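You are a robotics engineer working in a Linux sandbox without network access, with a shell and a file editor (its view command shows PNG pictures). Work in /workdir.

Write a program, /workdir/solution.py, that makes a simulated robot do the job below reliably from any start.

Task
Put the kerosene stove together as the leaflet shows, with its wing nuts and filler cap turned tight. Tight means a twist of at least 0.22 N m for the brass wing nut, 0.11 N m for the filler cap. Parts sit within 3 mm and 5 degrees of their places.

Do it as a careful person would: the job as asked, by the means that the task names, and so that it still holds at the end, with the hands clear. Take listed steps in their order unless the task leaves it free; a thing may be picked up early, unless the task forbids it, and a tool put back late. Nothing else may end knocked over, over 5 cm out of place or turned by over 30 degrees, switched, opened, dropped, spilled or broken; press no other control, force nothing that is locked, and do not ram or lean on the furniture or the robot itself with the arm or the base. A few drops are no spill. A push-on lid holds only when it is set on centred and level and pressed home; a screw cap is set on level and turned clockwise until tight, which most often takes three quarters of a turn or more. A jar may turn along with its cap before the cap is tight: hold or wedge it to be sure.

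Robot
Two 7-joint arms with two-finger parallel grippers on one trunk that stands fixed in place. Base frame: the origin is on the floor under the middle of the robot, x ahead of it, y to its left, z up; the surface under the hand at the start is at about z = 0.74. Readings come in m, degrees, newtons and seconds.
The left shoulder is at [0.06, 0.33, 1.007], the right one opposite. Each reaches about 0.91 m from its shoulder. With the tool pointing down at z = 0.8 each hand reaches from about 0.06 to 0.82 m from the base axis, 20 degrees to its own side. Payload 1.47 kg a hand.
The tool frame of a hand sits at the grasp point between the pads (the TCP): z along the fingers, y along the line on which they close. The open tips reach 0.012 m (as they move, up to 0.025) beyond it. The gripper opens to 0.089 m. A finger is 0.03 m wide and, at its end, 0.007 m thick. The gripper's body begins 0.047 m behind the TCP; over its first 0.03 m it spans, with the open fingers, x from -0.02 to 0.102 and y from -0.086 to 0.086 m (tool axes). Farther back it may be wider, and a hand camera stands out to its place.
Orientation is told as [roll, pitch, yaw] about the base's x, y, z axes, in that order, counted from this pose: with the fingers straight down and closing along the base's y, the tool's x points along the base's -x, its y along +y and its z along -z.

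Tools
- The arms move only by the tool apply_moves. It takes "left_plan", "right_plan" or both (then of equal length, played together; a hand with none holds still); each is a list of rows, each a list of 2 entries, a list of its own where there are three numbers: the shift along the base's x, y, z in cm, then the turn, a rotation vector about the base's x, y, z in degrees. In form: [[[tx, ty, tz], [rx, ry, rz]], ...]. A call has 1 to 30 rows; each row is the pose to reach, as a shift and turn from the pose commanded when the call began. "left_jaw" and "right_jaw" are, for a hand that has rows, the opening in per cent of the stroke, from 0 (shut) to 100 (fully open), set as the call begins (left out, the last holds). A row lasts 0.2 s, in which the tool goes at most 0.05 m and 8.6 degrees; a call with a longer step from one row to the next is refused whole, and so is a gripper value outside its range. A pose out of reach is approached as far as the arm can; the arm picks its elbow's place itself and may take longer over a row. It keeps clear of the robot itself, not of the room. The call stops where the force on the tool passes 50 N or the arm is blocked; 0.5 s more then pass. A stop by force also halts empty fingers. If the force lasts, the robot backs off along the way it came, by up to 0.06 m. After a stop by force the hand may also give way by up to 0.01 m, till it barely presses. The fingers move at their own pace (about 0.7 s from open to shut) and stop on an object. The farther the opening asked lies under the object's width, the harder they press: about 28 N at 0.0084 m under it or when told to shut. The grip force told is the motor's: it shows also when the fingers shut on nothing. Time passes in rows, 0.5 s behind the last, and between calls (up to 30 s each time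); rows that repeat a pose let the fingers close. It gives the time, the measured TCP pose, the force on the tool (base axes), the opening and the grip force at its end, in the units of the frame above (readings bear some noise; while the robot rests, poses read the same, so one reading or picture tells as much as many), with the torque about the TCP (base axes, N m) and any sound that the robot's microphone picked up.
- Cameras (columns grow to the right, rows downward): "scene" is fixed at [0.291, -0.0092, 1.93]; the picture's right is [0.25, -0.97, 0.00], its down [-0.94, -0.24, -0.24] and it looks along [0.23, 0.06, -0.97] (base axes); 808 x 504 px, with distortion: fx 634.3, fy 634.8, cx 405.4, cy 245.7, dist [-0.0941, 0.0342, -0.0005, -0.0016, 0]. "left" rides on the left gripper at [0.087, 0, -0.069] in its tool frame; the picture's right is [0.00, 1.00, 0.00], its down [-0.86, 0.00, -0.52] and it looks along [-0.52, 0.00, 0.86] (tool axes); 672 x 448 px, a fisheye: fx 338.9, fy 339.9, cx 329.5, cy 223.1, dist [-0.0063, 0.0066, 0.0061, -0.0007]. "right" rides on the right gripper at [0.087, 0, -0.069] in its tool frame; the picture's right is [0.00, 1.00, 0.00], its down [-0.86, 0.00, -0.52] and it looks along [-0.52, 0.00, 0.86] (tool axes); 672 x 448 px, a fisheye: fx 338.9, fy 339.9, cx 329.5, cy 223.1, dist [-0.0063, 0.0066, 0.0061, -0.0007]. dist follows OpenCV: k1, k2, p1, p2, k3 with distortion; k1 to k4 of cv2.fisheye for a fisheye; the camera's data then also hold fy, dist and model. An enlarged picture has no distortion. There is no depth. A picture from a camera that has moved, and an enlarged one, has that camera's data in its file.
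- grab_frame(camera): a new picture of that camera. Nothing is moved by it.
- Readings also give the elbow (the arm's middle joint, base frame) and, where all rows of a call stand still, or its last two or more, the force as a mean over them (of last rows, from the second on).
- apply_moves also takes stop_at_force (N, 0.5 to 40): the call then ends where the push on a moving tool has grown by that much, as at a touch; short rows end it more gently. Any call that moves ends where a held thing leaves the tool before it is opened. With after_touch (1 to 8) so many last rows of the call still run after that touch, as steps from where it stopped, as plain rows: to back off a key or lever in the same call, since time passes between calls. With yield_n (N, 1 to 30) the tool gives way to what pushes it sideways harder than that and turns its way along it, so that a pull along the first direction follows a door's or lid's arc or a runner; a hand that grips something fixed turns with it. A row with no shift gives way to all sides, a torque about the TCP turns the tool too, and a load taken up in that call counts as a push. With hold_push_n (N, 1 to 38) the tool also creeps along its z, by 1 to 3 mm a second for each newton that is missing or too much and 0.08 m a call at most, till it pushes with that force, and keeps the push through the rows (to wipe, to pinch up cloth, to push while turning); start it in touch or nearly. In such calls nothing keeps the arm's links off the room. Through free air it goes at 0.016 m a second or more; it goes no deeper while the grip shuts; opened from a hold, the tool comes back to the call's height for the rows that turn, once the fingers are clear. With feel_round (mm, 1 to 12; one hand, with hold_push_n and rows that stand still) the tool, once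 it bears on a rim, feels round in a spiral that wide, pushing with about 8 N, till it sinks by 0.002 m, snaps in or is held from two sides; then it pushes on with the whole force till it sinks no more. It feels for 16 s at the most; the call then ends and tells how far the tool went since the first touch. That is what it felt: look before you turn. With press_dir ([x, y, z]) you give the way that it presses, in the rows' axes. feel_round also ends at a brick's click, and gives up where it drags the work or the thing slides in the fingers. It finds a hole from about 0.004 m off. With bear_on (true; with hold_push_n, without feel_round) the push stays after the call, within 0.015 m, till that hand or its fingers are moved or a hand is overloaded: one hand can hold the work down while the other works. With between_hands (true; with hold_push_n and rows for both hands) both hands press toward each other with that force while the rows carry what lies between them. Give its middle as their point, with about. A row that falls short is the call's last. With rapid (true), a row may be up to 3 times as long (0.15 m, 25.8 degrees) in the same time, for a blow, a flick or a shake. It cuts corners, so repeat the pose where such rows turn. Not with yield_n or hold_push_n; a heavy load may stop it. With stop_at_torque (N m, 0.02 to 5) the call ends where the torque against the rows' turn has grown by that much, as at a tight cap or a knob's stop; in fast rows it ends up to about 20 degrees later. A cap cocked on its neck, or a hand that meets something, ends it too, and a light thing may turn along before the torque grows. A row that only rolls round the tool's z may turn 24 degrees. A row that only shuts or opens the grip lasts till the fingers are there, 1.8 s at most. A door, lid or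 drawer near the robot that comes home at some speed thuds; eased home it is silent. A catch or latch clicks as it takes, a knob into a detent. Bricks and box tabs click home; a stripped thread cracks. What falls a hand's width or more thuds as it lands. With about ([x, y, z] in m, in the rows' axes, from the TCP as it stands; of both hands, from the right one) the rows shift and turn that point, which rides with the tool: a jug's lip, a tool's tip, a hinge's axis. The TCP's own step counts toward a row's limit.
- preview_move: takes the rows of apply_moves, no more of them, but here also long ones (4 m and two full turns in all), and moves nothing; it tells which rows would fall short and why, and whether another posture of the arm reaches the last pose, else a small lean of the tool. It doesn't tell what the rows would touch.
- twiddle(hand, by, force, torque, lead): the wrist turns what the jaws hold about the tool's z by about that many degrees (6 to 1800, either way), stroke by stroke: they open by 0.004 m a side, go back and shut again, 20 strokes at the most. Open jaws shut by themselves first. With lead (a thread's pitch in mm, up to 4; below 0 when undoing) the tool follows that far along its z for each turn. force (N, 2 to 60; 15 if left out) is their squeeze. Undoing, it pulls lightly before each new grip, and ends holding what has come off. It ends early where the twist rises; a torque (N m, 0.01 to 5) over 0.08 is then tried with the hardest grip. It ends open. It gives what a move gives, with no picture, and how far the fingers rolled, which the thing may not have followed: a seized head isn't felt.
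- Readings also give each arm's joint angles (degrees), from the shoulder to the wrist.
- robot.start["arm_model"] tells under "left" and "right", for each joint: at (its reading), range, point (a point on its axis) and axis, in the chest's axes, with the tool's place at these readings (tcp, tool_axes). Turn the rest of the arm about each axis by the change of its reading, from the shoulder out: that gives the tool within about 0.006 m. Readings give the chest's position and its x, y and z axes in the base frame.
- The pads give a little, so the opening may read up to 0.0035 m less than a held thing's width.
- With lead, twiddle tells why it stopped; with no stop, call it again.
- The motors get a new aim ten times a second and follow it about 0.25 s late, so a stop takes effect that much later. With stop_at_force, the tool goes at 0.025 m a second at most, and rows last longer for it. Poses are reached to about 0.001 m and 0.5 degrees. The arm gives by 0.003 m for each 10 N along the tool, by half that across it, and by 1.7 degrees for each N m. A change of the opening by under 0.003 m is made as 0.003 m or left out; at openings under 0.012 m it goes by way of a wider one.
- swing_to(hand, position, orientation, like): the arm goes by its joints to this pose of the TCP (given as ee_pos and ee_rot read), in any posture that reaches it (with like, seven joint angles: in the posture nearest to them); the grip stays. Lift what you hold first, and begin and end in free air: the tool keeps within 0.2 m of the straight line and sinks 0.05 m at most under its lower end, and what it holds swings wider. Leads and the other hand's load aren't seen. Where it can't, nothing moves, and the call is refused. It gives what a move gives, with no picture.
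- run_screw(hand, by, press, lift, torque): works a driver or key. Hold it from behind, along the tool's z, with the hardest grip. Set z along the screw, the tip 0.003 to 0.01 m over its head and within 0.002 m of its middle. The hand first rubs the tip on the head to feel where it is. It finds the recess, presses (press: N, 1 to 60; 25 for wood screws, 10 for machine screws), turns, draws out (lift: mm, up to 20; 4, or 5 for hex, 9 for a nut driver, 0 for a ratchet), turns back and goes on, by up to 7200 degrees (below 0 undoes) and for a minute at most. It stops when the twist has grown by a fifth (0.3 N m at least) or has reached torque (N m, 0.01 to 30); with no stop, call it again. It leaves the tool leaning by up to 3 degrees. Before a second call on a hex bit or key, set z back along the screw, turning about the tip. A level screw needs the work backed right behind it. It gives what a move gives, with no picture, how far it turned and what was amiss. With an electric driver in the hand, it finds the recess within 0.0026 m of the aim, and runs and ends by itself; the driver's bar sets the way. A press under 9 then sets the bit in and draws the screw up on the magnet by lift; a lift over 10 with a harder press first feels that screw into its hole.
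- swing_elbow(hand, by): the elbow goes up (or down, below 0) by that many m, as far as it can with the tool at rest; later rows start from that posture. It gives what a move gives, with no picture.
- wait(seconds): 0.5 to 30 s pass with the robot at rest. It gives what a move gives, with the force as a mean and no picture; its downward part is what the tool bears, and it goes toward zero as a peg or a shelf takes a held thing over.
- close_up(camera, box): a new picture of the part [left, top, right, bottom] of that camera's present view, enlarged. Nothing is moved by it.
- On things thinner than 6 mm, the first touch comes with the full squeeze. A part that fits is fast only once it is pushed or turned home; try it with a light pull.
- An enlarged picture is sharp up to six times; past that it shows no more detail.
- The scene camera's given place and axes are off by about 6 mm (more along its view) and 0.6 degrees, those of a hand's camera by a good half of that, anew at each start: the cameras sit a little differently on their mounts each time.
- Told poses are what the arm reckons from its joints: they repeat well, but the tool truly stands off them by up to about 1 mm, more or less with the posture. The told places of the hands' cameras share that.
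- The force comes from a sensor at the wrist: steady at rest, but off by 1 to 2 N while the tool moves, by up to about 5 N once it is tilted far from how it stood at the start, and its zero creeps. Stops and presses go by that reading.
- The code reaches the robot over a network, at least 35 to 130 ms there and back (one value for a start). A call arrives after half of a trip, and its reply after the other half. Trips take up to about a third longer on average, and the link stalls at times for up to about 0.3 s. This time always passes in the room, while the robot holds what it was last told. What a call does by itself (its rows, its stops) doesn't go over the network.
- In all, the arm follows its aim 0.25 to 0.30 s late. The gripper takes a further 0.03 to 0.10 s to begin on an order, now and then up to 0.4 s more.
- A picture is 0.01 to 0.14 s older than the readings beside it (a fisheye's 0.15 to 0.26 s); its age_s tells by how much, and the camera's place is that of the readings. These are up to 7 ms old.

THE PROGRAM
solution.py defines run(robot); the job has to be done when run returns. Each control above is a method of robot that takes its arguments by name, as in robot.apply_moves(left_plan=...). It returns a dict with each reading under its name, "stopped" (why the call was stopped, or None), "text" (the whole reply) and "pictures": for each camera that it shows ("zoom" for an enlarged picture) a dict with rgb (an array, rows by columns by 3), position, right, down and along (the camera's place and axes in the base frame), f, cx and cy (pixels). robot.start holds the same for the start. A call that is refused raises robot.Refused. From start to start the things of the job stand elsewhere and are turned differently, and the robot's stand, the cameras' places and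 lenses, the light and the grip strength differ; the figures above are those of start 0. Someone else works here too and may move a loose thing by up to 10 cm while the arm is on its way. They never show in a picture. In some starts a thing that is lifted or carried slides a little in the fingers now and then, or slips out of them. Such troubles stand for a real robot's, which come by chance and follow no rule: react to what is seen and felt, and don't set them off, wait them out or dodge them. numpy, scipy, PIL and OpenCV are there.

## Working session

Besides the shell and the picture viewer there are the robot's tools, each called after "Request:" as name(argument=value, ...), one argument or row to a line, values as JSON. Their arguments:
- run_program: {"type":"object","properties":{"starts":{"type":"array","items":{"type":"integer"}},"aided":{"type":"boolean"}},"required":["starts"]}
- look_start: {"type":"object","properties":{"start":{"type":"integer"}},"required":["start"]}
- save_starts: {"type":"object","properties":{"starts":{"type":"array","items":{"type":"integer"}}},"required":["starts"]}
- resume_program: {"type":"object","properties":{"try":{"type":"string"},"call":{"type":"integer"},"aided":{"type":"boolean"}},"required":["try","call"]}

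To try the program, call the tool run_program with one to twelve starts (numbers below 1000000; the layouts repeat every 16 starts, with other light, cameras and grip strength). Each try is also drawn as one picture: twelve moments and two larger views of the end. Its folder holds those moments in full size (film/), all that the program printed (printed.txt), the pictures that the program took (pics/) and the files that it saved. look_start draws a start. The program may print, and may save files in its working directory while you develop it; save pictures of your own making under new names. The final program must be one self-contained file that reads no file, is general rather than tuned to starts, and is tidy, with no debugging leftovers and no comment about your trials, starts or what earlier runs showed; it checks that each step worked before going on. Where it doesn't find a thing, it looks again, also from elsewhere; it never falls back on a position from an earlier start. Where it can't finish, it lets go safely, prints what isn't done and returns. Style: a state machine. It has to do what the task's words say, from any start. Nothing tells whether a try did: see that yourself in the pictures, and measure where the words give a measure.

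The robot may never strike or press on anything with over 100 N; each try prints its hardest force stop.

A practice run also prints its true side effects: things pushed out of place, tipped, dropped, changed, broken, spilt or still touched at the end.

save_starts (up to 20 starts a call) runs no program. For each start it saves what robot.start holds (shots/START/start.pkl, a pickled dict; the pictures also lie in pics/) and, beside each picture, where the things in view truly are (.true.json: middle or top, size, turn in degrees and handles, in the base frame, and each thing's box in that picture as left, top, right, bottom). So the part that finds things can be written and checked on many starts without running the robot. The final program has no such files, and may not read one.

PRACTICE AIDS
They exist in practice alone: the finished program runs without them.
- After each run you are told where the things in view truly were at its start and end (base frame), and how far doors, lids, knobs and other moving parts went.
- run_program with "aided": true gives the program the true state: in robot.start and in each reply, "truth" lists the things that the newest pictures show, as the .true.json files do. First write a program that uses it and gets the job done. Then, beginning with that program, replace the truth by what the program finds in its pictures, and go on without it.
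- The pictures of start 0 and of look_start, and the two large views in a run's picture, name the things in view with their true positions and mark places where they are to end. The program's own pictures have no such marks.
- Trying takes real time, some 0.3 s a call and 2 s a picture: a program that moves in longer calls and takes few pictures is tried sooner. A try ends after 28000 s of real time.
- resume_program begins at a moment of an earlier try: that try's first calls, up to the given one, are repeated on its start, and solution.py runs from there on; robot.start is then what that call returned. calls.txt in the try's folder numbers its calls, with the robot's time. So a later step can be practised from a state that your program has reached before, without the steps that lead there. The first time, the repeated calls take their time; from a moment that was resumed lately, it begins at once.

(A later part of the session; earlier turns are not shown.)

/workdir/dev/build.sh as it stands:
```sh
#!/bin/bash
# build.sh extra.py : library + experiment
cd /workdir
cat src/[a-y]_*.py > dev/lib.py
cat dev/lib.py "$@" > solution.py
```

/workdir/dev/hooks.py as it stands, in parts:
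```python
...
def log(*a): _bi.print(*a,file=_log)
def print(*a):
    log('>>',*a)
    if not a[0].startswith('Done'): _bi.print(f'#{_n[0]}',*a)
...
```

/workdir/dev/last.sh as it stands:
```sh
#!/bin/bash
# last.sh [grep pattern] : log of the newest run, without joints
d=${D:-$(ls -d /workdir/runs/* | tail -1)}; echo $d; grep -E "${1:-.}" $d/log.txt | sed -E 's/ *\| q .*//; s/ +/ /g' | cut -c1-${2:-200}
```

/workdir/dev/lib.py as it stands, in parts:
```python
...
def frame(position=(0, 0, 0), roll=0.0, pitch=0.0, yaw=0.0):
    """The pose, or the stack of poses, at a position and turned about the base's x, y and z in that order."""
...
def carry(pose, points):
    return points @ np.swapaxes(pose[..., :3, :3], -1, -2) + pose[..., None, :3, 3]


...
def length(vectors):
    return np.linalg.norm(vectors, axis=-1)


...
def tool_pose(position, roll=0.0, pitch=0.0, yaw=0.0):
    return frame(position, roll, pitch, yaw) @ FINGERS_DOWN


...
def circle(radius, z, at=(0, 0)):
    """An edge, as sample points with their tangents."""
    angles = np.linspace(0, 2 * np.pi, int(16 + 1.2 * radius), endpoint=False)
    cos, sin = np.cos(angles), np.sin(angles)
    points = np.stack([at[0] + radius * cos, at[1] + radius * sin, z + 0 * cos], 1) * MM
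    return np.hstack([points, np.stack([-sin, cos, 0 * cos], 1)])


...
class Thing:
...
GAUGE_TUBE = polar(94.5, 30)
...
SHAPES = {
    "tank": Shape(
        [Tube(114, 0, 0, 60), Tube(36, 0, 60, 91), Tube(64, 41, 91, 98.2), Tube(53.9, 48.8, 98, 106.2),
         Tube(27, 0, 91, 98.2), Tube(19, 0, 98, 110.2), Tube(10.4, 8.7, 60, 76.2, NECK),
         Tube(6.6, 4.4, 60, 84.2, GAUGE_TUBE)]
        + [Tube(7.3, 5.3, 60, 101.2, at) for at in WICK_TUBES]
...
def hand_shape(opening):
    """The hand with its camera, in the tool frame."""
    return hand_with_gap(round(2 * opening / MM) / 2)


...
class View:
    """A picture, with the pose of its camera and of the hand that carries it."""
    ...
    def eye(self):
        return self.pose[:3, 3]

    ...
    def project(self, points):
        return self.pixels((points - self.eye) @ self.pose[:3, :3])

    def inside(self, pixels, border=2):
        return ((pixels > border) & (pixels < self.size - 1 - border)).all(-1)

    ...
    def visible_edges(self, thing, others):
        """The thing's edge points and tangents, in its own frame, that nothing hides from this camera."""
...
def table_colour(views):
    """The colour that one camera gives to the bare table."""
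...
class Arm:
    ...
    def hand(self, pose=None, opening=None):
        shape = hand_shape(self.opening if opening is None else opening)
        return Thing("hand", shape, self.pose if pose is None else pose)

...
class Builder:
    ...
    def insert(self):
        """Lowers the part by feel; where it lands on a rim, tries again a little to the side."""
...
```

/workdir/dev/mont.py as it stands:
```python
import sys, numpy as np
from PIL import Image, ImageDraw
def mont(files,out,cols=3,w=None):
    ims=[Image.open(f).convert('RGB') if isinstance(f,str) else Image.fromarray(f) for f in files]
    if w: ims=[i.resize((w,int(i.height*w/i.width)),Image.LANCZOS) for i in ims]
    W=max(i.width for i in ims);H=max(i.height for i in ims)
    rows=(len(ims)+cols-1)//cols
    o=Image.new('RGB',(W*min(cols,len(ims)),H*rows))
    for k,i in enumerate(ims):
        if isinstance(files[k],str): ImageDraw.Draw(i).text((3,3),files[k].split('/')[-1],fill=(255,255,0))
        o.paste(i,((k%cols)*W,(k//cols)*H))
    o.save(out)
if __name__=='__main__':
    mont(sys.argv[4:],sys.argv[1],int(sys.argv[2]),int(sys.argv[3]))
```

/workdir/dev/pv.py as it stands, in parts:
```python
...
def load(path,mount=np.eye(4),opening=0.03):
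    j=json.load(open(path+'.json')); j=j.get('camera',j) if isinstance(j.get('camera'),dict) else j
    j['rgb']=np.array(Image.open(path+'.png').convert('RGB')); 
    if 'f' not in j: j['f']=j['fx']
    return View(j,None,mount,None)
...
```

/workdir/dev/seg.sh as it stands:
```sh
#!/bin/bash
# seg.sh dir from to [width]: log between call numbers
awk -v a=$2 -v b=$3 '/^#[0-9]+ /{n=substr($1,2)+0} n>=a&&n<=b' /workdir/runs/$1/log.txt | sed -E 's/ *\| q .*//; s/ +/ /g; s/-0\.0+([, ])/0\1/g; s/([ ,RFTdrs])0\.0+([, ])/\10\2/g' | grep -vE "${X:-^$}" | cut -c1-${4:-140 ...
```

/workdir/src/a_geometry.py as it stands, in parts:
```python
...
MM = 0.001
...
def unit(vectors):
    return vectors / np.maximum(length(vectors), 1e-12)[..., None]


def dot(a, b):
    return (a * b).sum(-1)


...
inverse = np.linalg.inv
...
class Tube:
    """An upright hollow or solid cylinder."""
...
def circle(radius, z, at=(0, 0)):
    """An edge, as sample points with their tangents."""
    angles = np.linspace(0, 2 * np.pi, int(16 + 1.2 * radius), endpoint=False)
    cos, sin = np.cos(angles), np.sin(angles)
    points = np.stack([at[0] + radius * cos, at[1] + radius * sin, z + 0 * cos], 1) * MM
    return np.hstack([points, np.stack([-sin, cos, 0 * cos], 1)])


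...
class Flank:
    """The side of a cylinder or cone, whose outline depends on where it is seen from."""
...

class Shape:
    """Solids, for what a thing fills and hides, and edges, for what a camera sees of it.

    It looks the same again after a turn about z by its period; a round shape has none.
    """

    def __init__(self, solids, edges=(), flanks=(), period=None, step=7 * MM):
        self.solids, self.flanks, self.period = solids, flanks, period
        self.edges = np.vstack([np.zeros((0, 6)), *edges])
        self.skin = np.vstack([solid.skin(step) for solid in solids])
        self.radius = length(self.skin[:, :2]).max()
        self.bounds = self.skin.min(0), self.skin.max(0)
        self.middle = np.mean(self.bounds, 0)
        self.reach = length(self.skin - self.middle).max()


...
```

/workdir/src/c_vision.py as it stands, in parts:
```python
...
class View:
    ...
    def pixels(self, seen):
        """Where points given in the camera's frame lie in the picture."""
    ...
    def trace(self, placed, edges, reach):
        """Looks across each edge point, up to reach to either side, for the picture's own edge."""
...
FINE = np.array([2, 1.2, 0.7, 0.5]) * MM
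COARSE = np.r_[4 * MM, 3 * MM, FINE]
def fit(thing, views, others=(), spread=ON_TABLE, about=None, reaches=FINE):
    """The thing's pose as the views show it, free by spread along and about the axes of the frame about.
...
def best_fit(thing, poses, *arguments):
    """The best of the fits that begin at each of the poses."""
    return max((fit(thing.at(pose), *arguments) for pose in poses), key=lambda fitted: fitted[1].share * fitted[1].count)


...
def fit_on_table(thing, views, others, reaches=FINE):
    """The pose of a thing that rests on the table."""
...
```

View /workdir/v/a.png

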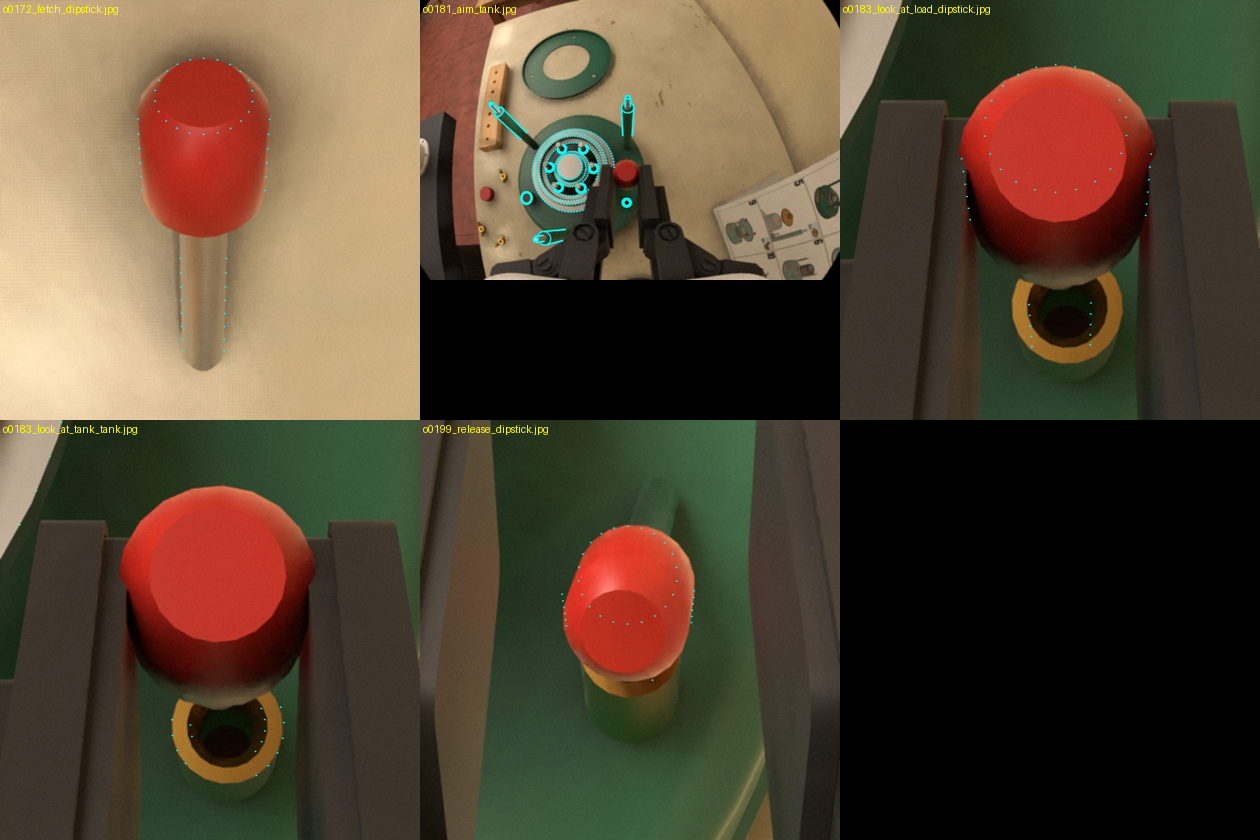

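```bash
cd /workdir && cat dev/pv.py; cat dev/sv.py | head -30; ls runs/028_start0/pics | grep zoom.png | tr '\n' ' ' | cut -c1-900; cat runs/028_start0/pics/$(ls runs/028_start0/pics | grep zoom.json | head -1) | cut -c1-700; head -5 runs/028_start0/calls.txt; grep -n close_up runs/028_start0/calls.txt | sed -n '28,34p' | cut -c1-150
```

```text
# offline views from a run's pics folder
import sys, json, glob
sys.path.insert(0,'/workdir/dev')
from lib import *
from PIL import Image
np.set_printoptions(precision=2,suppress=True,linewidth=170)
def desc(p): return f"[{(p[:3,3]*1000).round(1)} | {Rotation.from_matrix(p[:3,:3]).as_euler('xyz',degrees=True).round(2)}]"
def load(path,mount=np.eye(4),opening=0.03):
    j=json.load(open(path+'.json')); j=j.get('camera',j) if isinstance(j.get('camera'),dict) else j
    j['rgb']=np.array(Image.open(path+'.png').convert('RGB')); 
    if 'f' not in j: j['f']=j['fx']
    return View(j,None,mount,None)
def draw(v,things,others=(),scale=2):
    im=cv2.resize(v.rgb,None,fx=scale,fy=scale,interpolation=cv2.INTER_CUBIC)
    for t in things:
        e=v.visible_edges(t,[o for o in others if o is not t])
        for u in v.project(carry(t.pose,e[:,:3])): cv2.circle(im,tuple((((u+0.5)*scale-0.5)*16).round().astype(int).tolist()),14,(0,255,255),-1,cv2.LINE_AA,4)
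    return im
import sys; sys.path.insert(0,'/workdir/dev')
from lib import *
import pickle,glob
from mont import mont
np.set_printoptions(precision=4,suppress=True,linewidth=150)
def load(d):
    D=pickle.load(open(d+'/survey.pkl','rb'))
    V=[View(e['pic'],Thing('hand',hand_shape(e['opening']),e['pose']),np.eye(4),None) for e in D]
    for vs in (V[:5],V[5:]):
        w=table_colour(vs)
        for v in vs: v.white=w
    T={}
    for e in D:
        for t in e['truth'] or []: T[(t['name'],tuple(np.round(t['centre'],2)))]=t
    return V,list(T.values())
def draw(v,things,scale=1,others=()):
    im=cv2.resize(v.rgb,None,fx=scale,fy=scale,interpolation=cv2.INTER_CUBIC)
    for t in things:
        e=v.visible_edges(t,[o for o in others if o is not t])
        for u in v.project(carry(t.pose,e[:,:3])): cv2.circle(im,tuple((((u+0.5)*scale-0.5)*16).round().astype(int).tolist()),8,(0,255,255),-1,cv2.LINE_AA,4)
    return im
if __name__=='__main__':
    ims=[]
    for s,k in zip(range(16,28),(1,6,1,3,2,7,0,8,1,6,2,1)):
        V,T=load(f'runs/014_start{s}'); ims.append(V[k].rgb)
        print(s,[(t['name'][-3:],t['centre'][:2]) for t in T if 'nut' in t['name'] or 'cap' in t['name']])
    print({t['name'] for t in T})
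    mont(ims,'v/a.png',3,560)
033_zoom.png 035_zoom.png 038_zoom.png 040_zoom.png 045_zoom.png 047_zoom.png 050_zoom.png 052_zoom.png 056_zoom.png 060_zoom.png 064_zoom.png 068_zoom.png 078_zoom.png 087_zoom.png 090_zoom.png 103_zoom.png 112_zoom.png 115_zoom.png 127_zoom.png 133_zoom.png 136_zoom.png 145_zoom.png 154_zoom.png 157_zoom.png 170_zoom.png 178_zoom.png 182_zoom.png 191_zoom.png 196_zoom.png 201_zoom.png 213_zoom.png 230_zoom.png 235_zoom.png 247_zoom.png 253_zoom.png 255_zoom.png 315_zoom.png 328_zoom.png 336_zoom.png 342_zoom.png 353_zoom.png 362_zoom.png 365_zoom.png 373_zoom.png 382_zoom.png 387_zoom.png 397_zoom.png 405_zoom.png 409_zoom.png 418_zoom.png 427_zoom.png 438_zoom.png 446_zoom.png 462_zoom.png 471_zoom.png 476_zoom.png 479_zoom.png 488_zoom.png 494_zoom.png 496_zoom.png 569_zoom.png 581_zoom.png 592_zoom.png 598_zoom.png 600_zoom.png 669_zoom.png 677_zoom.png 689_zoom.png 691_zoom.png 774
{"position": [0.3453, 0.101, 1.0668], "right": [-0.3424, 0.9396, -0.0027], "down": [0.6497, 0.2388, 0.7218], "along": [0.6788, 0.2454, -0.6921], "f": 726.2, "cx": 328.8, "cy": 292.5, "age_s": 0.175}
1 1.1 s apply_moves
2 2.7 s apply_moves
3 6.7 s swing_to
4 10.2 s swing_to
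5 12.0 s apply_moves
163:163 276.3 s close_up
168:168 282.1 s close_up
172:172 292.1 s close_up
183:183 310.2 s close_up
199:199 327.5 s close_up
204:204 340.9 s close_up
215:215 360.1 s close_up
```

```bash
cd /workdir && dev/seg.sh 028_start5 184 266; ls runs/028_start5/o0[12][89246]*
```

```text
#185 t330 l28 jaw=30.3 P352.6,735.3,864.5 R0.4,-30.3,-147.2 F0.8,0.8,0.3 T-0.09,0.05,0.01 w26.9/0
 fit review dipstick M(0.14,7) d0.1,-0.4,0 r-0.1,-0.1,0.8 s0.0
 search relocate dipstick [(0.39, '[430.9,715.2,742.8 | 11.0,83.0,161.8]')]
== plan dipstick real 649
 errand dipstick left seat 8.5 2,35,152 -> -0,-48,60 cpu 0
== fetch dipstick real 649
#187 t333 l13 jaw=30.3 P391.1,738.5,865.1 R1.7,35.3,151.9 F-1.5,-0.1,-0.3 T-0.01,-0.22,0.06 w26.9/0
 fit review dipstick M(0.21,12) d0.9,4.9,0 r0.1,-0.1,1.3 s0.1
 search relocate dipstick [(0.22, '[590.5,808.9,742.6 | -0.7,83.0,-151.5]')]
 fit_on_table fetch dipstick M(0.02,1) d0.8,1.3,0 r-0.1,0.1,-0.9 s0.0
>> Setback: the dipstick isn't where it was.
== recover dipstick real 658
#190 t335 l1 jaw=41.5 P391.2,738.4,865.2 R1.7,35.2,151.9 F-1.6,0.1,-0.4 T-0.03,-0.24,0.06 w36.7/0
#191 t336 l4 P391.3,737.9,925.4 R1.7,35.2,151.9 F-1.3,0,-0.7 T-0.03,-0.24,0.05 w36.7/0
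== seek dipstick real 663
#192 t338 l5 jaw=100 P452.8,707.1,958.5 R-0.1,15.2,160.0 F-0.7,-0.2,0.1 T0.01,-0.11,0.01 w88.9/0
#194 t344 l25 jaw=100 P318.0,756.3,1013.2 R-0.1,-0.1,-20.0 F0,0.0,0.2 T-0.01,-0.03,0 w88.9/0
#196 t350 l25 jaw=100 P395.0,636.8,1013.4 R-0.2,0,143.0 F0,0.0,0.2 T0,-0.02,0 w88.9/0
#197 t352 l9 jaw=100 P411.0,596.9,1012.7 R0,-0.1,79.9 F0,-0.1,0.1 T0.01,-0.02,0.01 w88.9/0
 search discover dipstick [(0.23, '[412.4,733.6,742.3 | -4.3,82.5,87.0]')]
 search discover nut [(0.17, '[627.2,904.8,740.0 | 0,0.0,140.0]')]
#199 t358 l21 jaw=100 P355.1,536.2,1099.5 R-0.1,5.2,-144.9 F-0.5,0.3,0.3 T-0.05,-0.09,-0.01 w88.9/0
#201 t360 l8 jaw=100 P579.9,630.3,1099.4 R0.1,24.9,-149.9 F-0.9,-0.5,-0.5 T0.08,-0.16,0 w88.9/0
#203 t363 l11 jaw=100 P737.5,270.1,1099.5 R0,30.0,175.0 F-1.3,0,-0.1 T-0.01,-0.20,0 w88.9/0
#205 t366 l12 jaw=100 P520.6,-85.5,1100.2 R0,25.0,137.9 F-0.9,0.1,-0.2 T-0.02,-0.16,0.03 w88.9/0
#207 t369 l9 jaw=100 P353.9,159.7,1100.0 R0.2,4.9,150.1 F0,0.3,0.2 T-0.04,-0.03,-0.01 w88.9/0
#209 t372 l10 P347.5,446.5,1160.5 R-0.1,-0.2,-157.7 F-0.1,0.1,0.2 T-0.02,-0.04,0 w88.9/0
#210 t374 r5 jaw=100 P354.6,-536.5,1099.8 R0,5.1,145.2 F-0.8,0,-0.4 T0,-0.12,0 w88.9/0
#212 t376 r8 jaw=100 P579.1,-630.3,1099.1 R0,25.0,150.0 F-2.4,0.7,-0.4 T-0.06,-0.35,0.02 w88.9/0
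#214 t379 r11 jaw=100 P736.8,-270.2,1099.9 R0,30.1,-175.2 F-2.9,0.9,-0.7 T-0.06,-0.42,-0.10 w88.9/0
#216 t382 r12 jaw=100 P520.6,85.3,1100.0 R0,25.1,-138.1 F-2.3,0.3,-1.2 T0.03,-0.36,-0.13 w88.9/0
#218 t385 r9 jaw=100 P354.1,-160.4,1099.8 R0,5.2,-150.0 F-0.9,-0.1,-0.4 T0.03,-0.13,-0.02 w88.9/0
 search discover nut [(0.47, '[303.0,33.8,740.0 | 0,0,89.6]')]
== plan dipstick real 759
 errand dipstick left seat 12.0 1,-15,-89 -> 0,68,-120 cpu 0
== fetch dipstick real 759
#220 t389 r10 P347.1,-445.9,1159.5 R0,-0.1,158.0 F-0.6,-0.3,-0.4 T0.04,-0.08,-0.02 w88.9/0
#221 t394 l18 jaw=30.3 P411.2,777.9,863.6 R0.6,-14.5,-88.9 F-0.2,0.5,0.4 T-0.05,-0.04,0.01 w26.9/0
 fit review dipstick M(0.12,6) d-3.2,-2.1,0 r0,0.3,-2.5 s-0.0
 search relocate dipstick [(0.39, '[376.9,783.3,742.6 | -1.9,82.9,-103.5]')]
== plan dipstick real 775
 errand dipstick left seat 10.7 -0,35,-102 -> -0,-48,60 cpu 0
== fetch dipstick real 775
#223 t396 l8 jaw=30.3 P367.8,737.4,865.2 R-0.2,34.8,-101.8 F-0.1,-0.3,-0.1 T0.02,-0.05,-0.01 w26.9/0
 fit review dipstick M(0.40,23) d-3.9,-1.1,0 r0.1,0.6,4.6 s-0.1
 search relocate dipstick [(0.46, '[291.1,929.0,743.0 | -2.8,83.4,-142.5]')]
== plan dipstick real 781
 errand dipstick left seat 10.5 -0,35,-140 -> -0,-48,60 cpu 0
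== fetch dipstick real 781
#225 t400 l12 jaw=30.3 P255.4,898.6,865.1 R-0.5,35.3,-140.2 F-0.7,-0.6,-0.6 T0.10,-0.16,0 w26.9/0
 fit review dipstick M(0.12,7) d0.4,-0.9,0 r-0.2,-0.1,-1.7 s0.1
 search relocate dipstick [(0.21, '[335.1,842.8,742.9 | -5.6,83.3,172.5]')]
 fit_on_table fetch dipstick M(0.05,3) d0,0.2,0 r-0.2,-0.2,-2.2 s0.0
>> Setback: the dipstick isn't where it was.
== recover dipstick real 790
#228 t402 l1 jaw=41.5 P255.3,898.8,864.9 R-0.5,35.3,-140.1 F-0.8,-0.4,-0.7 T0.07,-0.17,-0.02 w36.7/0
#229 t403 l4 P256.2,899.0,925.8 R-0.5,35.4,-140.2 F-0.9,-0.6,-0.7 T0.10,-0.18,-0.03 w36.7/0
== seek dipstick real 795
#230 t410 l30 jaw=100 P264.5,837.7,1160.7 R-24.7,14.8,140.7 F0,-0.1,-0.3 T0.02,-0.10,-0.01 w88.9/0
#231 t412 l7 jaw=100 P257.6,844.3,939.4 R-24.8,15.2,140.0 F-0.9,-0.5,-0.8 T0.08,-0.21,0 w88.9/0
#233 t416 l18 P348.0,445.9,1159.7 R-0.1,0,-157.8 F-0.2,0.3,0.5 T-0.05,-0.07,-0.01 w88.9/0
#234 t420 l16 jaw=100 P405.0,874.1,1009.9 R-25.1,14.9,-140.0 F0.4,-0.2,0.1 T0,0.03,0.02 w88.9/0
#236 t427 l30 jaw=100 P182.7,869.4,1160.6 R24.5,14.8,-41.3 F0,-0.5,-0.1 T0.08,-0.03,0 w88.9/0
#237 t429 l5 jaw=100 P177.2,873.7,1009.9 R25.0,14.9,-40.3 F0,-0.2,-0.1 T0.02,-0.04,0 w88.9/0
 search discover dipstick [(0.29, '[442.7,719.8,742.6 | -3.9,82.9,169.5]')]
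== plan dipstick real 843
 errand dipstick left seat 8.8 -1,35,173 -> -0,-48,60 cpu 0
== fetch dipstick real 843
#239 t435 l23 jaw=30.3 P397.2,725.0,865.3 R-0.7,34.7,172.9 F-1.6,-0.4,-0.6 T0.04,-0.28,0.05 w26.2/0
 fit review dipstick M(0.22,13) d-2.2,0,0 r-0.2,0,-1.6 s-0.0
 search relocate dipstick [(0.22, '[508.9,798.9,742.7 | -4.9,83.0,-24.0]')]
 fit_on_table fetch dipstick M(0.00,0) d0,0,0.0 r0,0,0 s0.0
>> Setback: the dipstick isn't where it was.
== recover dipstick real 855
#242 t436 l1 jaw=40.7 P396.8,725.3,865.0 R-0.7,34.7,172.9 F-1.8,-0.3,-0.5 T0.04,-0.30,0.04 w36.4/0
#243 t438 l5 P397.2,724.5,925.2 R-0.7,34.7,172.9 F-1.4,-0.5,-0.5 T0.06,-0.25,0.05 w36.4/0
== seek dipstick real 860
#244 t440 l5 jaw=100 P464.9,712.1,957.5 R0.2,15.1,160.3 F-0.6,-0.1,-0.1 T0.01,-0.12,0.01 w88.9/0
#246 t446 l25 jaw=100 P330.4,760.7,1013.0 R-0.1,-0.1,-20.1 F-0.1,0.1,0.3 T-0.02,-0.05,-0.02 w88.9/0
#248 t451 l25 jaw=100 P406.7,641.9,1013.4 R0,0.0,142.8 F-0.1,0.2,0.4 T-0.04,-0.03,0 w88.9/0
#249 t454 l9 jaw=100 P422.2,601.0,1013.3 R0.2,0.2,79.9 F0,0.0,0.2 T-0.01,-0.02,-0.01 w88.9/0
 search discover dipstick [(0.21, '[417.0,822.6,742.7 | 6.8,83.0,-78.0]')]
== plan dipstick real 891
 errand dipstick left seat 10.4 1,45,-84 -> -0,-38,60 cpu 0
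== fetch dipstick real 891
#251 t462 l30 jaw=30.3 P421.2,773.8,864.7 R1.2,45.0,-84.1 F0.4,-0.3,-0.3 T0.04,0.03,0.05 w26.9/0
 fit review dipstick M(0.11,6) d0.3,-1.3,0 r0,-0.1,-1.2 s0.0
 search relocate dipstick [(0.5, '[305.7,877.8,742.7 | -5.3,83.0,-40.5]')]
== plan dipstick real 906
 errand dipstick left seat 9.2 1,-30,144 -> 0,53,-120 cpu 1
== fetch dipstick real 907
#253 t467 l22 jaw=30.3 P343.2,852.0,865.3 R1.0,-29.9,144.5 F0.9,0.3,0.5 T-0.08,0.07,0.06 w26.9/0
 fit review dipstick M(0.40,20) d0.7,-1.1,0 r0,0,-0.3 s-0.0
 fit_on_table fetch dipstick M(0.46,23) d0.4,0.5,0 r0.1,-0.2,-1.7 s-0.2
== pick dipstick real 921
#256 t469 l1 P342.6,851.0,865.1 R0.7,-29.8,142.9 F1.1,0.4,0.6 T-0.10,0.10,0.08 w26.9/0
#257 t470 l1 P342.7,851.3,865.1 R0.7,-29.8,142.9 F1.0,0.4,0.4 T-0.09,0.09,0.07 w26.9/0
#258 t470 l1 P341.7,851.9,864.9 R0.7,-29.8,142.9 F1.1,0.2,0.6 T-0.06,0.10,0.06 w26.9/0
#259 t471 l1 P341.8,851.9,864.9 R0.7,-29.8,142.9 F1.0,0.4,0.5 T-0.08,0.09,0.07 w26.9/0
#260 t476 l19 force=4 P342.4,851.9,770.3 R0.7,-29.8,142.9 F0.6,0.3,0.3 T-0.07,0.03,0.04 w26.9/0
#261 t477 l1 jaw=0 P342.7,851.5,770.1 R0.7,-29.8,142.9 F0.9,0.2,0.4 T-0.06,0.07,0.05 w0.0/23
>> Setback: the fingers didn't close on the dipstick.
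== recover dipstick real 938
#262 t478 l1 jaw=11.2 P342.7,851.5,770.1 R0.7,-29.8,142.9 F1.0,0.3,0.7 T-0.09,0.06,0.06 w10.1/0
#263 t479 l5 P342.9,851.1,830.3 R0.7,-29.8,142.9 F0.8,0.3,0.5 T-0.07,0.05,0.05 w10.1/0
== plan dipstick real 944
 errand dipstick left seat 9.9 -1,45,-37 -> -0,-38,60 cpu 0
== fetch dipstick real 944
#264 t487 l30 jaw=30.3 P393.0,701.9,1160.5 R-0.6,30.2,-77.4 F0.4,-0.2,-0.2 T0.02,0.03,0.02 w26.9/0
#265 t490 l14 jaw=30.3 P345.1,849.5,864.2 R-1.0,45.0,-37.6 F1.3,0.4,0.6 T-0.09,0.06,0.11 w26.9/0
 fit review dipstick M(0.09,5) d-0.2,-0.2,0 r0.1,0,-0.6 s0.0
 search relocate dipstick [(0.38, '[210.7,945.8,742.6 | 0.4,82.9,-22.5]')]
== plan dipstick real 966
>> Setback: no hand can bring the dipstick to its place.
== recover dipstick real 966
runs/028_start5/o0123_aim_tank.jpg
runs/028_start5/o0125_look_at_load_wick.jpg
runs/028_start5/o0125_look_at_tank_tank.jpg
runs/028_start5/o0143_aim_tank.jpg
runs/028_start5/o0145_look_at_load_wick.jpg
runs/028_start5/o0145_look_at_tank_tank.jpg
runs/028_start5/o0161_aim_tank.jpg
runs/028_start5/o0163_look_at_load_wick.jpg
runs/028_start5/o0163_look_at_tank_tank.jpg
runs/028_start5/o0168_release_wick.jpg
runs/028_start5/o0184_release_wick.jpg
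runs/028_start5/o0186_review_dipstick.jpg
runs/028_start5/o0188_review_dipstick.jpg
runs/028_start5/o0189_fetch_dipstick.jpg
runs/028_start5/o0222_review_dipstick.jpg
runs/028_start5/o0224_review_dipstick.jpg
runs/028_start5/o0226_review_dipstick.jpg
runs/028_start5/o0227_fetch_dipstick.jpg
runs/028_start5/o0240_review_dipstick.jpg
runs/028_start5/o0241_fetch_dipstick.jpg
runs/028_start5/o0266_review_dipstick.jpg
```

```bash
cd /workdir && D=runs/028_start5 dev/last.sh 'search (disc|surv)' 220 | head -16; python dev/mont.py v/a.png 3 430 runs/028_start5/o0186* runs/028_start5/o0224* runs/028_start5/o0254* runs/028_start5/o0255* runs/028_start5/pics/0{09,11}_*.png 2>&1 | tail -1; ls runs/028_start5/pics | head -30 | tr '\n' ' '
```

```text
runs/028_start5
 search survey tank [(0.56, '[483.1,58.3,740.1 | -0.0,-0.0,-90.3]')]
 search discover plate [(0.67, '[552.9,331.4,740.0 | 0.0,-0.0,93.4]')]
 search discover pan ring [(0.62, '[550.8,-218.1,740.0 | 0.0,0.0,41.9]')]
 search discover chimney [(0.64, '[343.3,-165.4,740.0 | 0.0,-0.0,-0.0]')]
 search discover wide sleeve [(0.64, '[325.8,-384.5,740.0 | 0.0,-0.0,-0.0]')]
 search discover narrow sleeve [(0.69, '[439.3,-412.7,740.0 | 0.0,-0.0,0.0]')]
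 search discover spreader [(0.88, '[544.3,-424.4,740.0 | -0.0,-0.0,-0.0]')]
 search discover rack [(0.65, '[349.7,390.9,740.0 | 0.0,-0.0,98.1]')]
 search discover cap [(0.75, '[368.7,-273.8,740.0 | -0.0,0.0,-0.0]')]
 search discover dipstick [(0.26, '[315.1,710.3,742.8 | -3.0,83.1,30.0]')]
 search discover nut [(0.41, '[284.7,192.1,740.0 | -0.0,-0.0,163.7]'), (0.36, '[320.3,-29.7,740.0 | 0.0,0.0,110.2]')]
 search discover nut []
 search discover dipstick [(0.23, '[412.4,733.6,742.3 | -4.3,82.5,87.0]')]
 search discover nut [(0.17, '[627.2,904.8,740.0 | 0.0,0.0,140.0]')]
 search discover nut [(0.47, '[303.0,33.8,740.0 | -0.0,0.0,89.6]')]
FileNotFoundError: [Errno 2] No such file or directory: 'runs/028_start5/o0254*'
000_left.json 000_left.png 000_right.json 000_right.png 000_scene.json 000_scene.png 008_left.json 008_left.png 010_left.json 010_left.png 013_left.json 013_left.png 015_left.json 015_left.png 017_left.json 017_left.png 021_right.json 021_right.png 024_right.json 024_right.png 026_right.json 026_right.png 029_right.json 029_right.png 031_right.json 031_right.png 034_zoom.json 034_zoom.png 036_zoom.json 036_zoom.png 
```

Request:
look_start(
  start=5,
)

```text
time: 0.0
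left_ee_pos: [0.3827, 0.2611, 1.1178]
left_ee_rot: [0.0, -0.2, 0.1]
left_ft_force: [0.2, -0.1, 0.0]
left_wrist_torque: [0.01, 0.03, 0.0]
left_width: 0.0889
left_grip_force: 0.2
left_joint angles: [84.1, -47.2, -42.5, 116.1, -30.4, 100.7, -133.9]
left_elbow: [0.076, 0.5209, 1.2341]
right_ee_pos: [0.4844, -0.0859, 1.0793]
right_ee_rot: [-0.1, 0.0, 0.0]
right_ft_force: [0.1, 0.1, 0.0]
right_wrist_torque: [-0.01, 0.02, 0.0]
right_width: 0.0889
right_grip_force: 0.0
right_joint angles: [21.9, 2.2, 8.3, 96.0, -0.4, 81.8, -149.8]
right_elbow: [0.116, -0.3, 1.298]
chest position: [-0.0002, -0.0001, 1.0071]
chest axes: [[1.0, 0.0, 0.0], [0.0, 1.0, 0.0], [0.0, 0.0, 1.0]]
pictures: runs/029_start5/pics/000_scene.png, runs/029_start5/pics/000_right.png, runs/029_start5/pics/000_left.png
```

```bash
cd /workdir && python dev/mont.py v/a.png 3 450 runs/029_start5/pics/000_scene.png runs/028_start5/pics/0{08,10,17}_left.png runs/028_start5/o0186* runs/028_start5/o0224*
```

```text
(no output)
```

View /workdir/v/a.png

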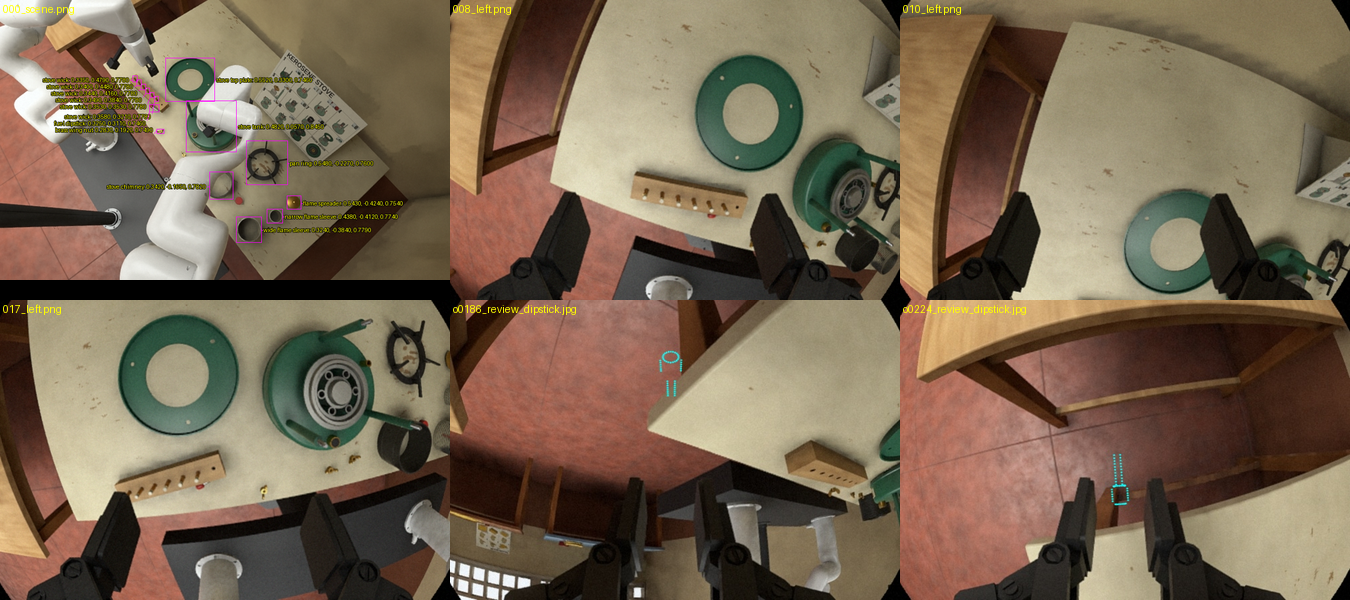

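```bash
cd /workdir && cat > dev/rv.py <<'E'
# views of a run, by call number, rebuilt from its log and pics
import sys, json, glob, re, os, pickle
sys.path.insert(0,'/workdir/dev')
from lib import *
from PIL import Image
from mont import mont
np.set_printoptions(precision=2,suppress=True,linewidth=170)
def desc(p): return f"[{(p[:3,3]*1000).round(1)} | {Rotation.from_matrix(p[:3,:3]).as_euler('xyz',degrees=True).round(1)}]"
def pose_of(t):
    a,b=t.split('|'); return frame(np.array(a.split(','),float)/1000,*np.array(b.split(','),float))
class Run:
    def __init__(s,name):
        s.d=d='/workdir/runs/'+name; s.log=open(d+'/log.txt').read().splitlines()
        calls=[int(l.split()[0]) for l in open(d+'/calls.txt') if l.split()[-1] in('grab_frame','close_up')]
        files=[f[:-4] for f in sorted(glob.glob(d+'/pics/*.png'),key=lambda f:int(os.path.basename(f).split('_')[0])) if not os.path.basename(f).startswith('000_')]
        s.files=dict(zip(calls,files)); s.calls=calls; s.moves=[]; s.mounts={}; side=None
        for l in s.log:
            m=re.match(r'#(\d+) t\d+ ([lr])\S* .*?P(\S+) R(\S+) .* w([\d.]+)/',l)
            if m: side=m[2]; s.moves.append((int(m[1]),side,tool_pose(np.array(m[3].split(','),float)/1000,*np.array(m[4].split(','),float)),float(m[5])/1000))
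            m=re.match(r'\s*mount \[(.*?)\] \[(.*?)\]',l)
            if m: s.mounts[side]=pose_of(m[2]); s.tank=pose_of(m[1])
        s.white={}
        if len(calls)>=10:
            for k,cs in (('l',calls[:5]),('r',calls[5:10])): s.white[k]=table_colour([s.view(c) for c in cs])
    def view(s,n):
        f=s.files[n]; j=json.load(open(f+'.json')); j['rgb']=np.array(Image.open(f+'.png').convert('RGB')); j.setdefault('f',j.get('fx'))
        _,side,pose,w=[m for m in s.moves if m[0]<n][-1]
        return View(j,Thing('hand',hand_shape(w),pose),s.mounts.get(side,np.eye(4)),s.white.get(side))
    def survey(s): return [s.view(c) for c in s.calls[:10]]
def draw(v,things,others=(),scale=1):
    im=cv2.resize(v.rgb,None,fx=scale,fy=scale,interpolation=cv2.INTER_CUBIC)
    for t in things:
        e=v.visible_edges(t,[o for o in others if o is not t])
        for u in v.project(carry(t.pose,e[:,:3])): cv2.circle(im,tuple((((u+0.5)*scale-0.5)*16).round().astype(int).tolist()),18,(0,255,255),-1,cv2.LINE_AA,4)
    return im
E
cd dev && python - <<'E'
from rv import *
R=Run('028_start0')
v=R.view(172); print(v.rgb.shape,v.focal,desc(v.pose))
th=Thing('dipstick',SHAPES['dipstick'],pose_of('367.6,579.5,742.7|0.2,83.0,140.7'))
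print(length(th.position-v.eye))
vs=[R.view(c) for c in (171,172,183,199)]
for c in R.calls:
    if 199<c<420:
        w=R.view(c); p=np.array([0.64,0.116,0.82])
        if w.inside(w.project(p[None]),30)[0]: print(c,w.fisheye is None, round(w.focal[0]/length(w.eye-p)/1000,1),end='; ')
mont([draw(R.view(172),[th]),R.view(199).rgb],'/workdir/v/a.png',2)
E
```

```text
(672, 672, 3) [2241.6 2241.6] [[247.2 679.  881.8] | [118.8   0.1  50.6]]
0.20916669269809665
277 False 0.7; 288 False 1.0; 290 True 3.1; 298 True 4.7; 312 False 1.1; 331 False 1.1; 345 False 0.8; 353 False 1.0; 
```

View /workdir/v/a.png

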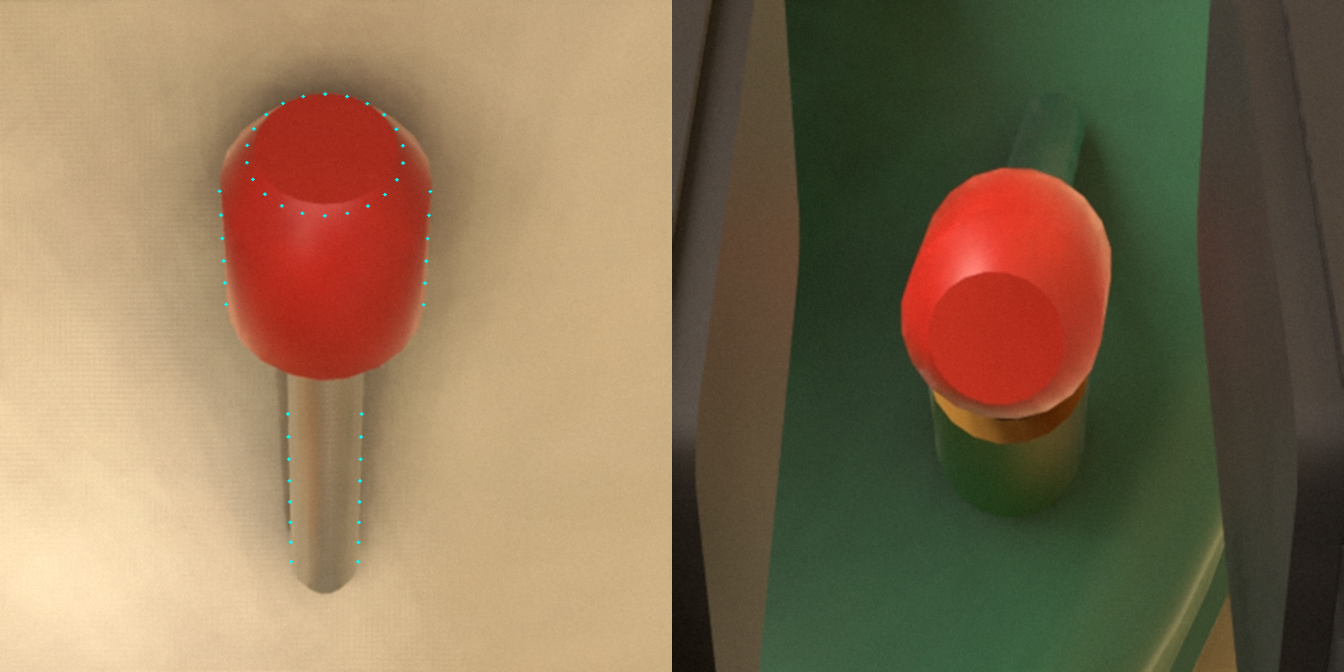

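```bash
cd /workdir && python - <<'E'
p='src/a_geometry.py'; s=open(p).read()
s=s.replace('''class Shape:
    """Solids''','''class Shoulder:
    """The round corner between two flanks, given by three points of the profile; it shows where it is the outline."""

    def __init__(self, *profile):
        self.slopes = np.diff(profile, axis=0)
        self.edge = circle(*profile[1])

    def outline(self, eye):
        sight = eye - self.edge[:, :3]
        outward = dot(unit(self.edge[:, :2]), sight[:, :2])
        below, above = (outward * rise - sight[:, 2] * run for run, rise in self.slopes)
        return self.edge[below * above < 0]


class Shape:
    """Solids''')
s=s.replace("int(16 + 1.2 * radius)","int(24 + 1.1 * radius)")
open(p,'w').write(s)
E
dev/build.sh dev/hooks.py; cd dev; cat > fitdip.py <<'E'
from rv import *
R=Run('028_start0')
def shape(top=5.2,R=7.5,zs=48,zb=36,rb=6,z0=33.5,H=51,rt=1.5,zt=2.5):
    return Shape([Tube(3, 0, zt, z0), Tube(R-.3, 0, zb, zs),Tube(top,0,z0,H)],
        [circle(top, H)],
        [Flank((3, 3), (zt+1, z0-1)), Flank((R, R), (zb+.5, zs-.5)),Shoulder((R,zb),(R,zs),(top,H)),Shoulder((rb,z0),(R,zb),(R,zs)),Shoulder((0,z0),(rb,z0),(R,zb)),Shoulder((0,0),(rt,0),(3,zt)),Shoulder((rt,0),(3,zt),(3,z0))], step=4 * MM)
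V=[R.view(c) for c in (172,183,199)]
pick=tool_pose((.3329,.6082,.7707),-0.1,-29.9,-39.6)
p0=pose_of('367.6,579.5,742.7|0.2,83.0,140.7')
P=[p0,V[1].hand.pose@inverse(pick)@p0,None]
tank=R.tank; foot=carry(tank,np.array([[*GAUGE_TUBE,60]])*MM)[0]
th=Thing('dipstick',shape(),p0)
P[2]=best_fit(th,[frame(foot+(x,y,0))@frame(roll=r,pitch=q) for x in(0.004,0.009) for y in (0.015,0.022) for r in (25,35) for q in (-5,-15)],[V[2]],[],(3*MM,3*MM,0.5*MM,8,8,.1),None,COARSE)[0]
def run(**k):
    out=[];ps=[]
    for v,p,i in zip(V,P,range(3)):
        t=Thing('dipstick',shape(**k),p)
        if i==0: q,m=fit_on_table(t,[v],[],FINE)
        else: q,m=fit(t,[v],[],(1*MM,1*MM,1*MM,4,4,4),frame(carry(p,np.array([[0,0,.042]]))[0]),FINE)
        t.pose=q; e=v.visible_edges(t,[]); placed=inverse(v.pose)@q
        px,n,f,sc=v.trace(placed,e,0.5*MM); err=dot(px-v.pixels(carry(placed,e[:,:3])),n)/sc*1000
        out.append(np.minimum(np.abs(np.where(f,err,1)),0.4).mean()); ps.append(t)
    return np.array(out),ps
base=dict(top=5.2,R=7.5,zs=48,zb=36,rb=6,z0=33.5,H=51,rt=1.5,zt=2.5)
best=run(**base)[0].sum()
for it in range(3):
  for k in base:
    for d in (-1,1,-.5,.5,-.2,.2):
        t={**base,k:base[k]+d}; e=run(**t)[0].sum()
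        if e<best-0.002: best,base=e,t
print(base,run(**base)[0]); ps=run(**base)[1]
for t,p in zip(ps,P): print(desc(t.pose),desc(p))
mont([draw(v,[t]) for v,t in zip(V,ps)],'/workdir/v/a.png',3,480)
E
python fitdip.py
```

```text
{'top': 5.0, 'R': 7.5, 'zs': 48.2, 'zb': 36.5, 'rb': 5.5, 'z0': 33.5, 'H': 51, 'rt': 1.5, 'zt': 2.7} [0.09 0.12 0.21]
[[367.3 579.8 743.1] | [  0.3  83.5 140.7]] [[367.6 579.5 742.7] | [  0.2  83.  140.7]]
[[631.2 115.3 844.9] | [ 0.1 -0.1 76. ]] [[631.3 115.4 844.9] | [-0.  0. 76.]]
[[639.4 134.8 800. ] | [ 28.9 -13.3   1.2]] [[639.6 134.9 799.9] | [ 29.1 -13.6   1. ]]
```

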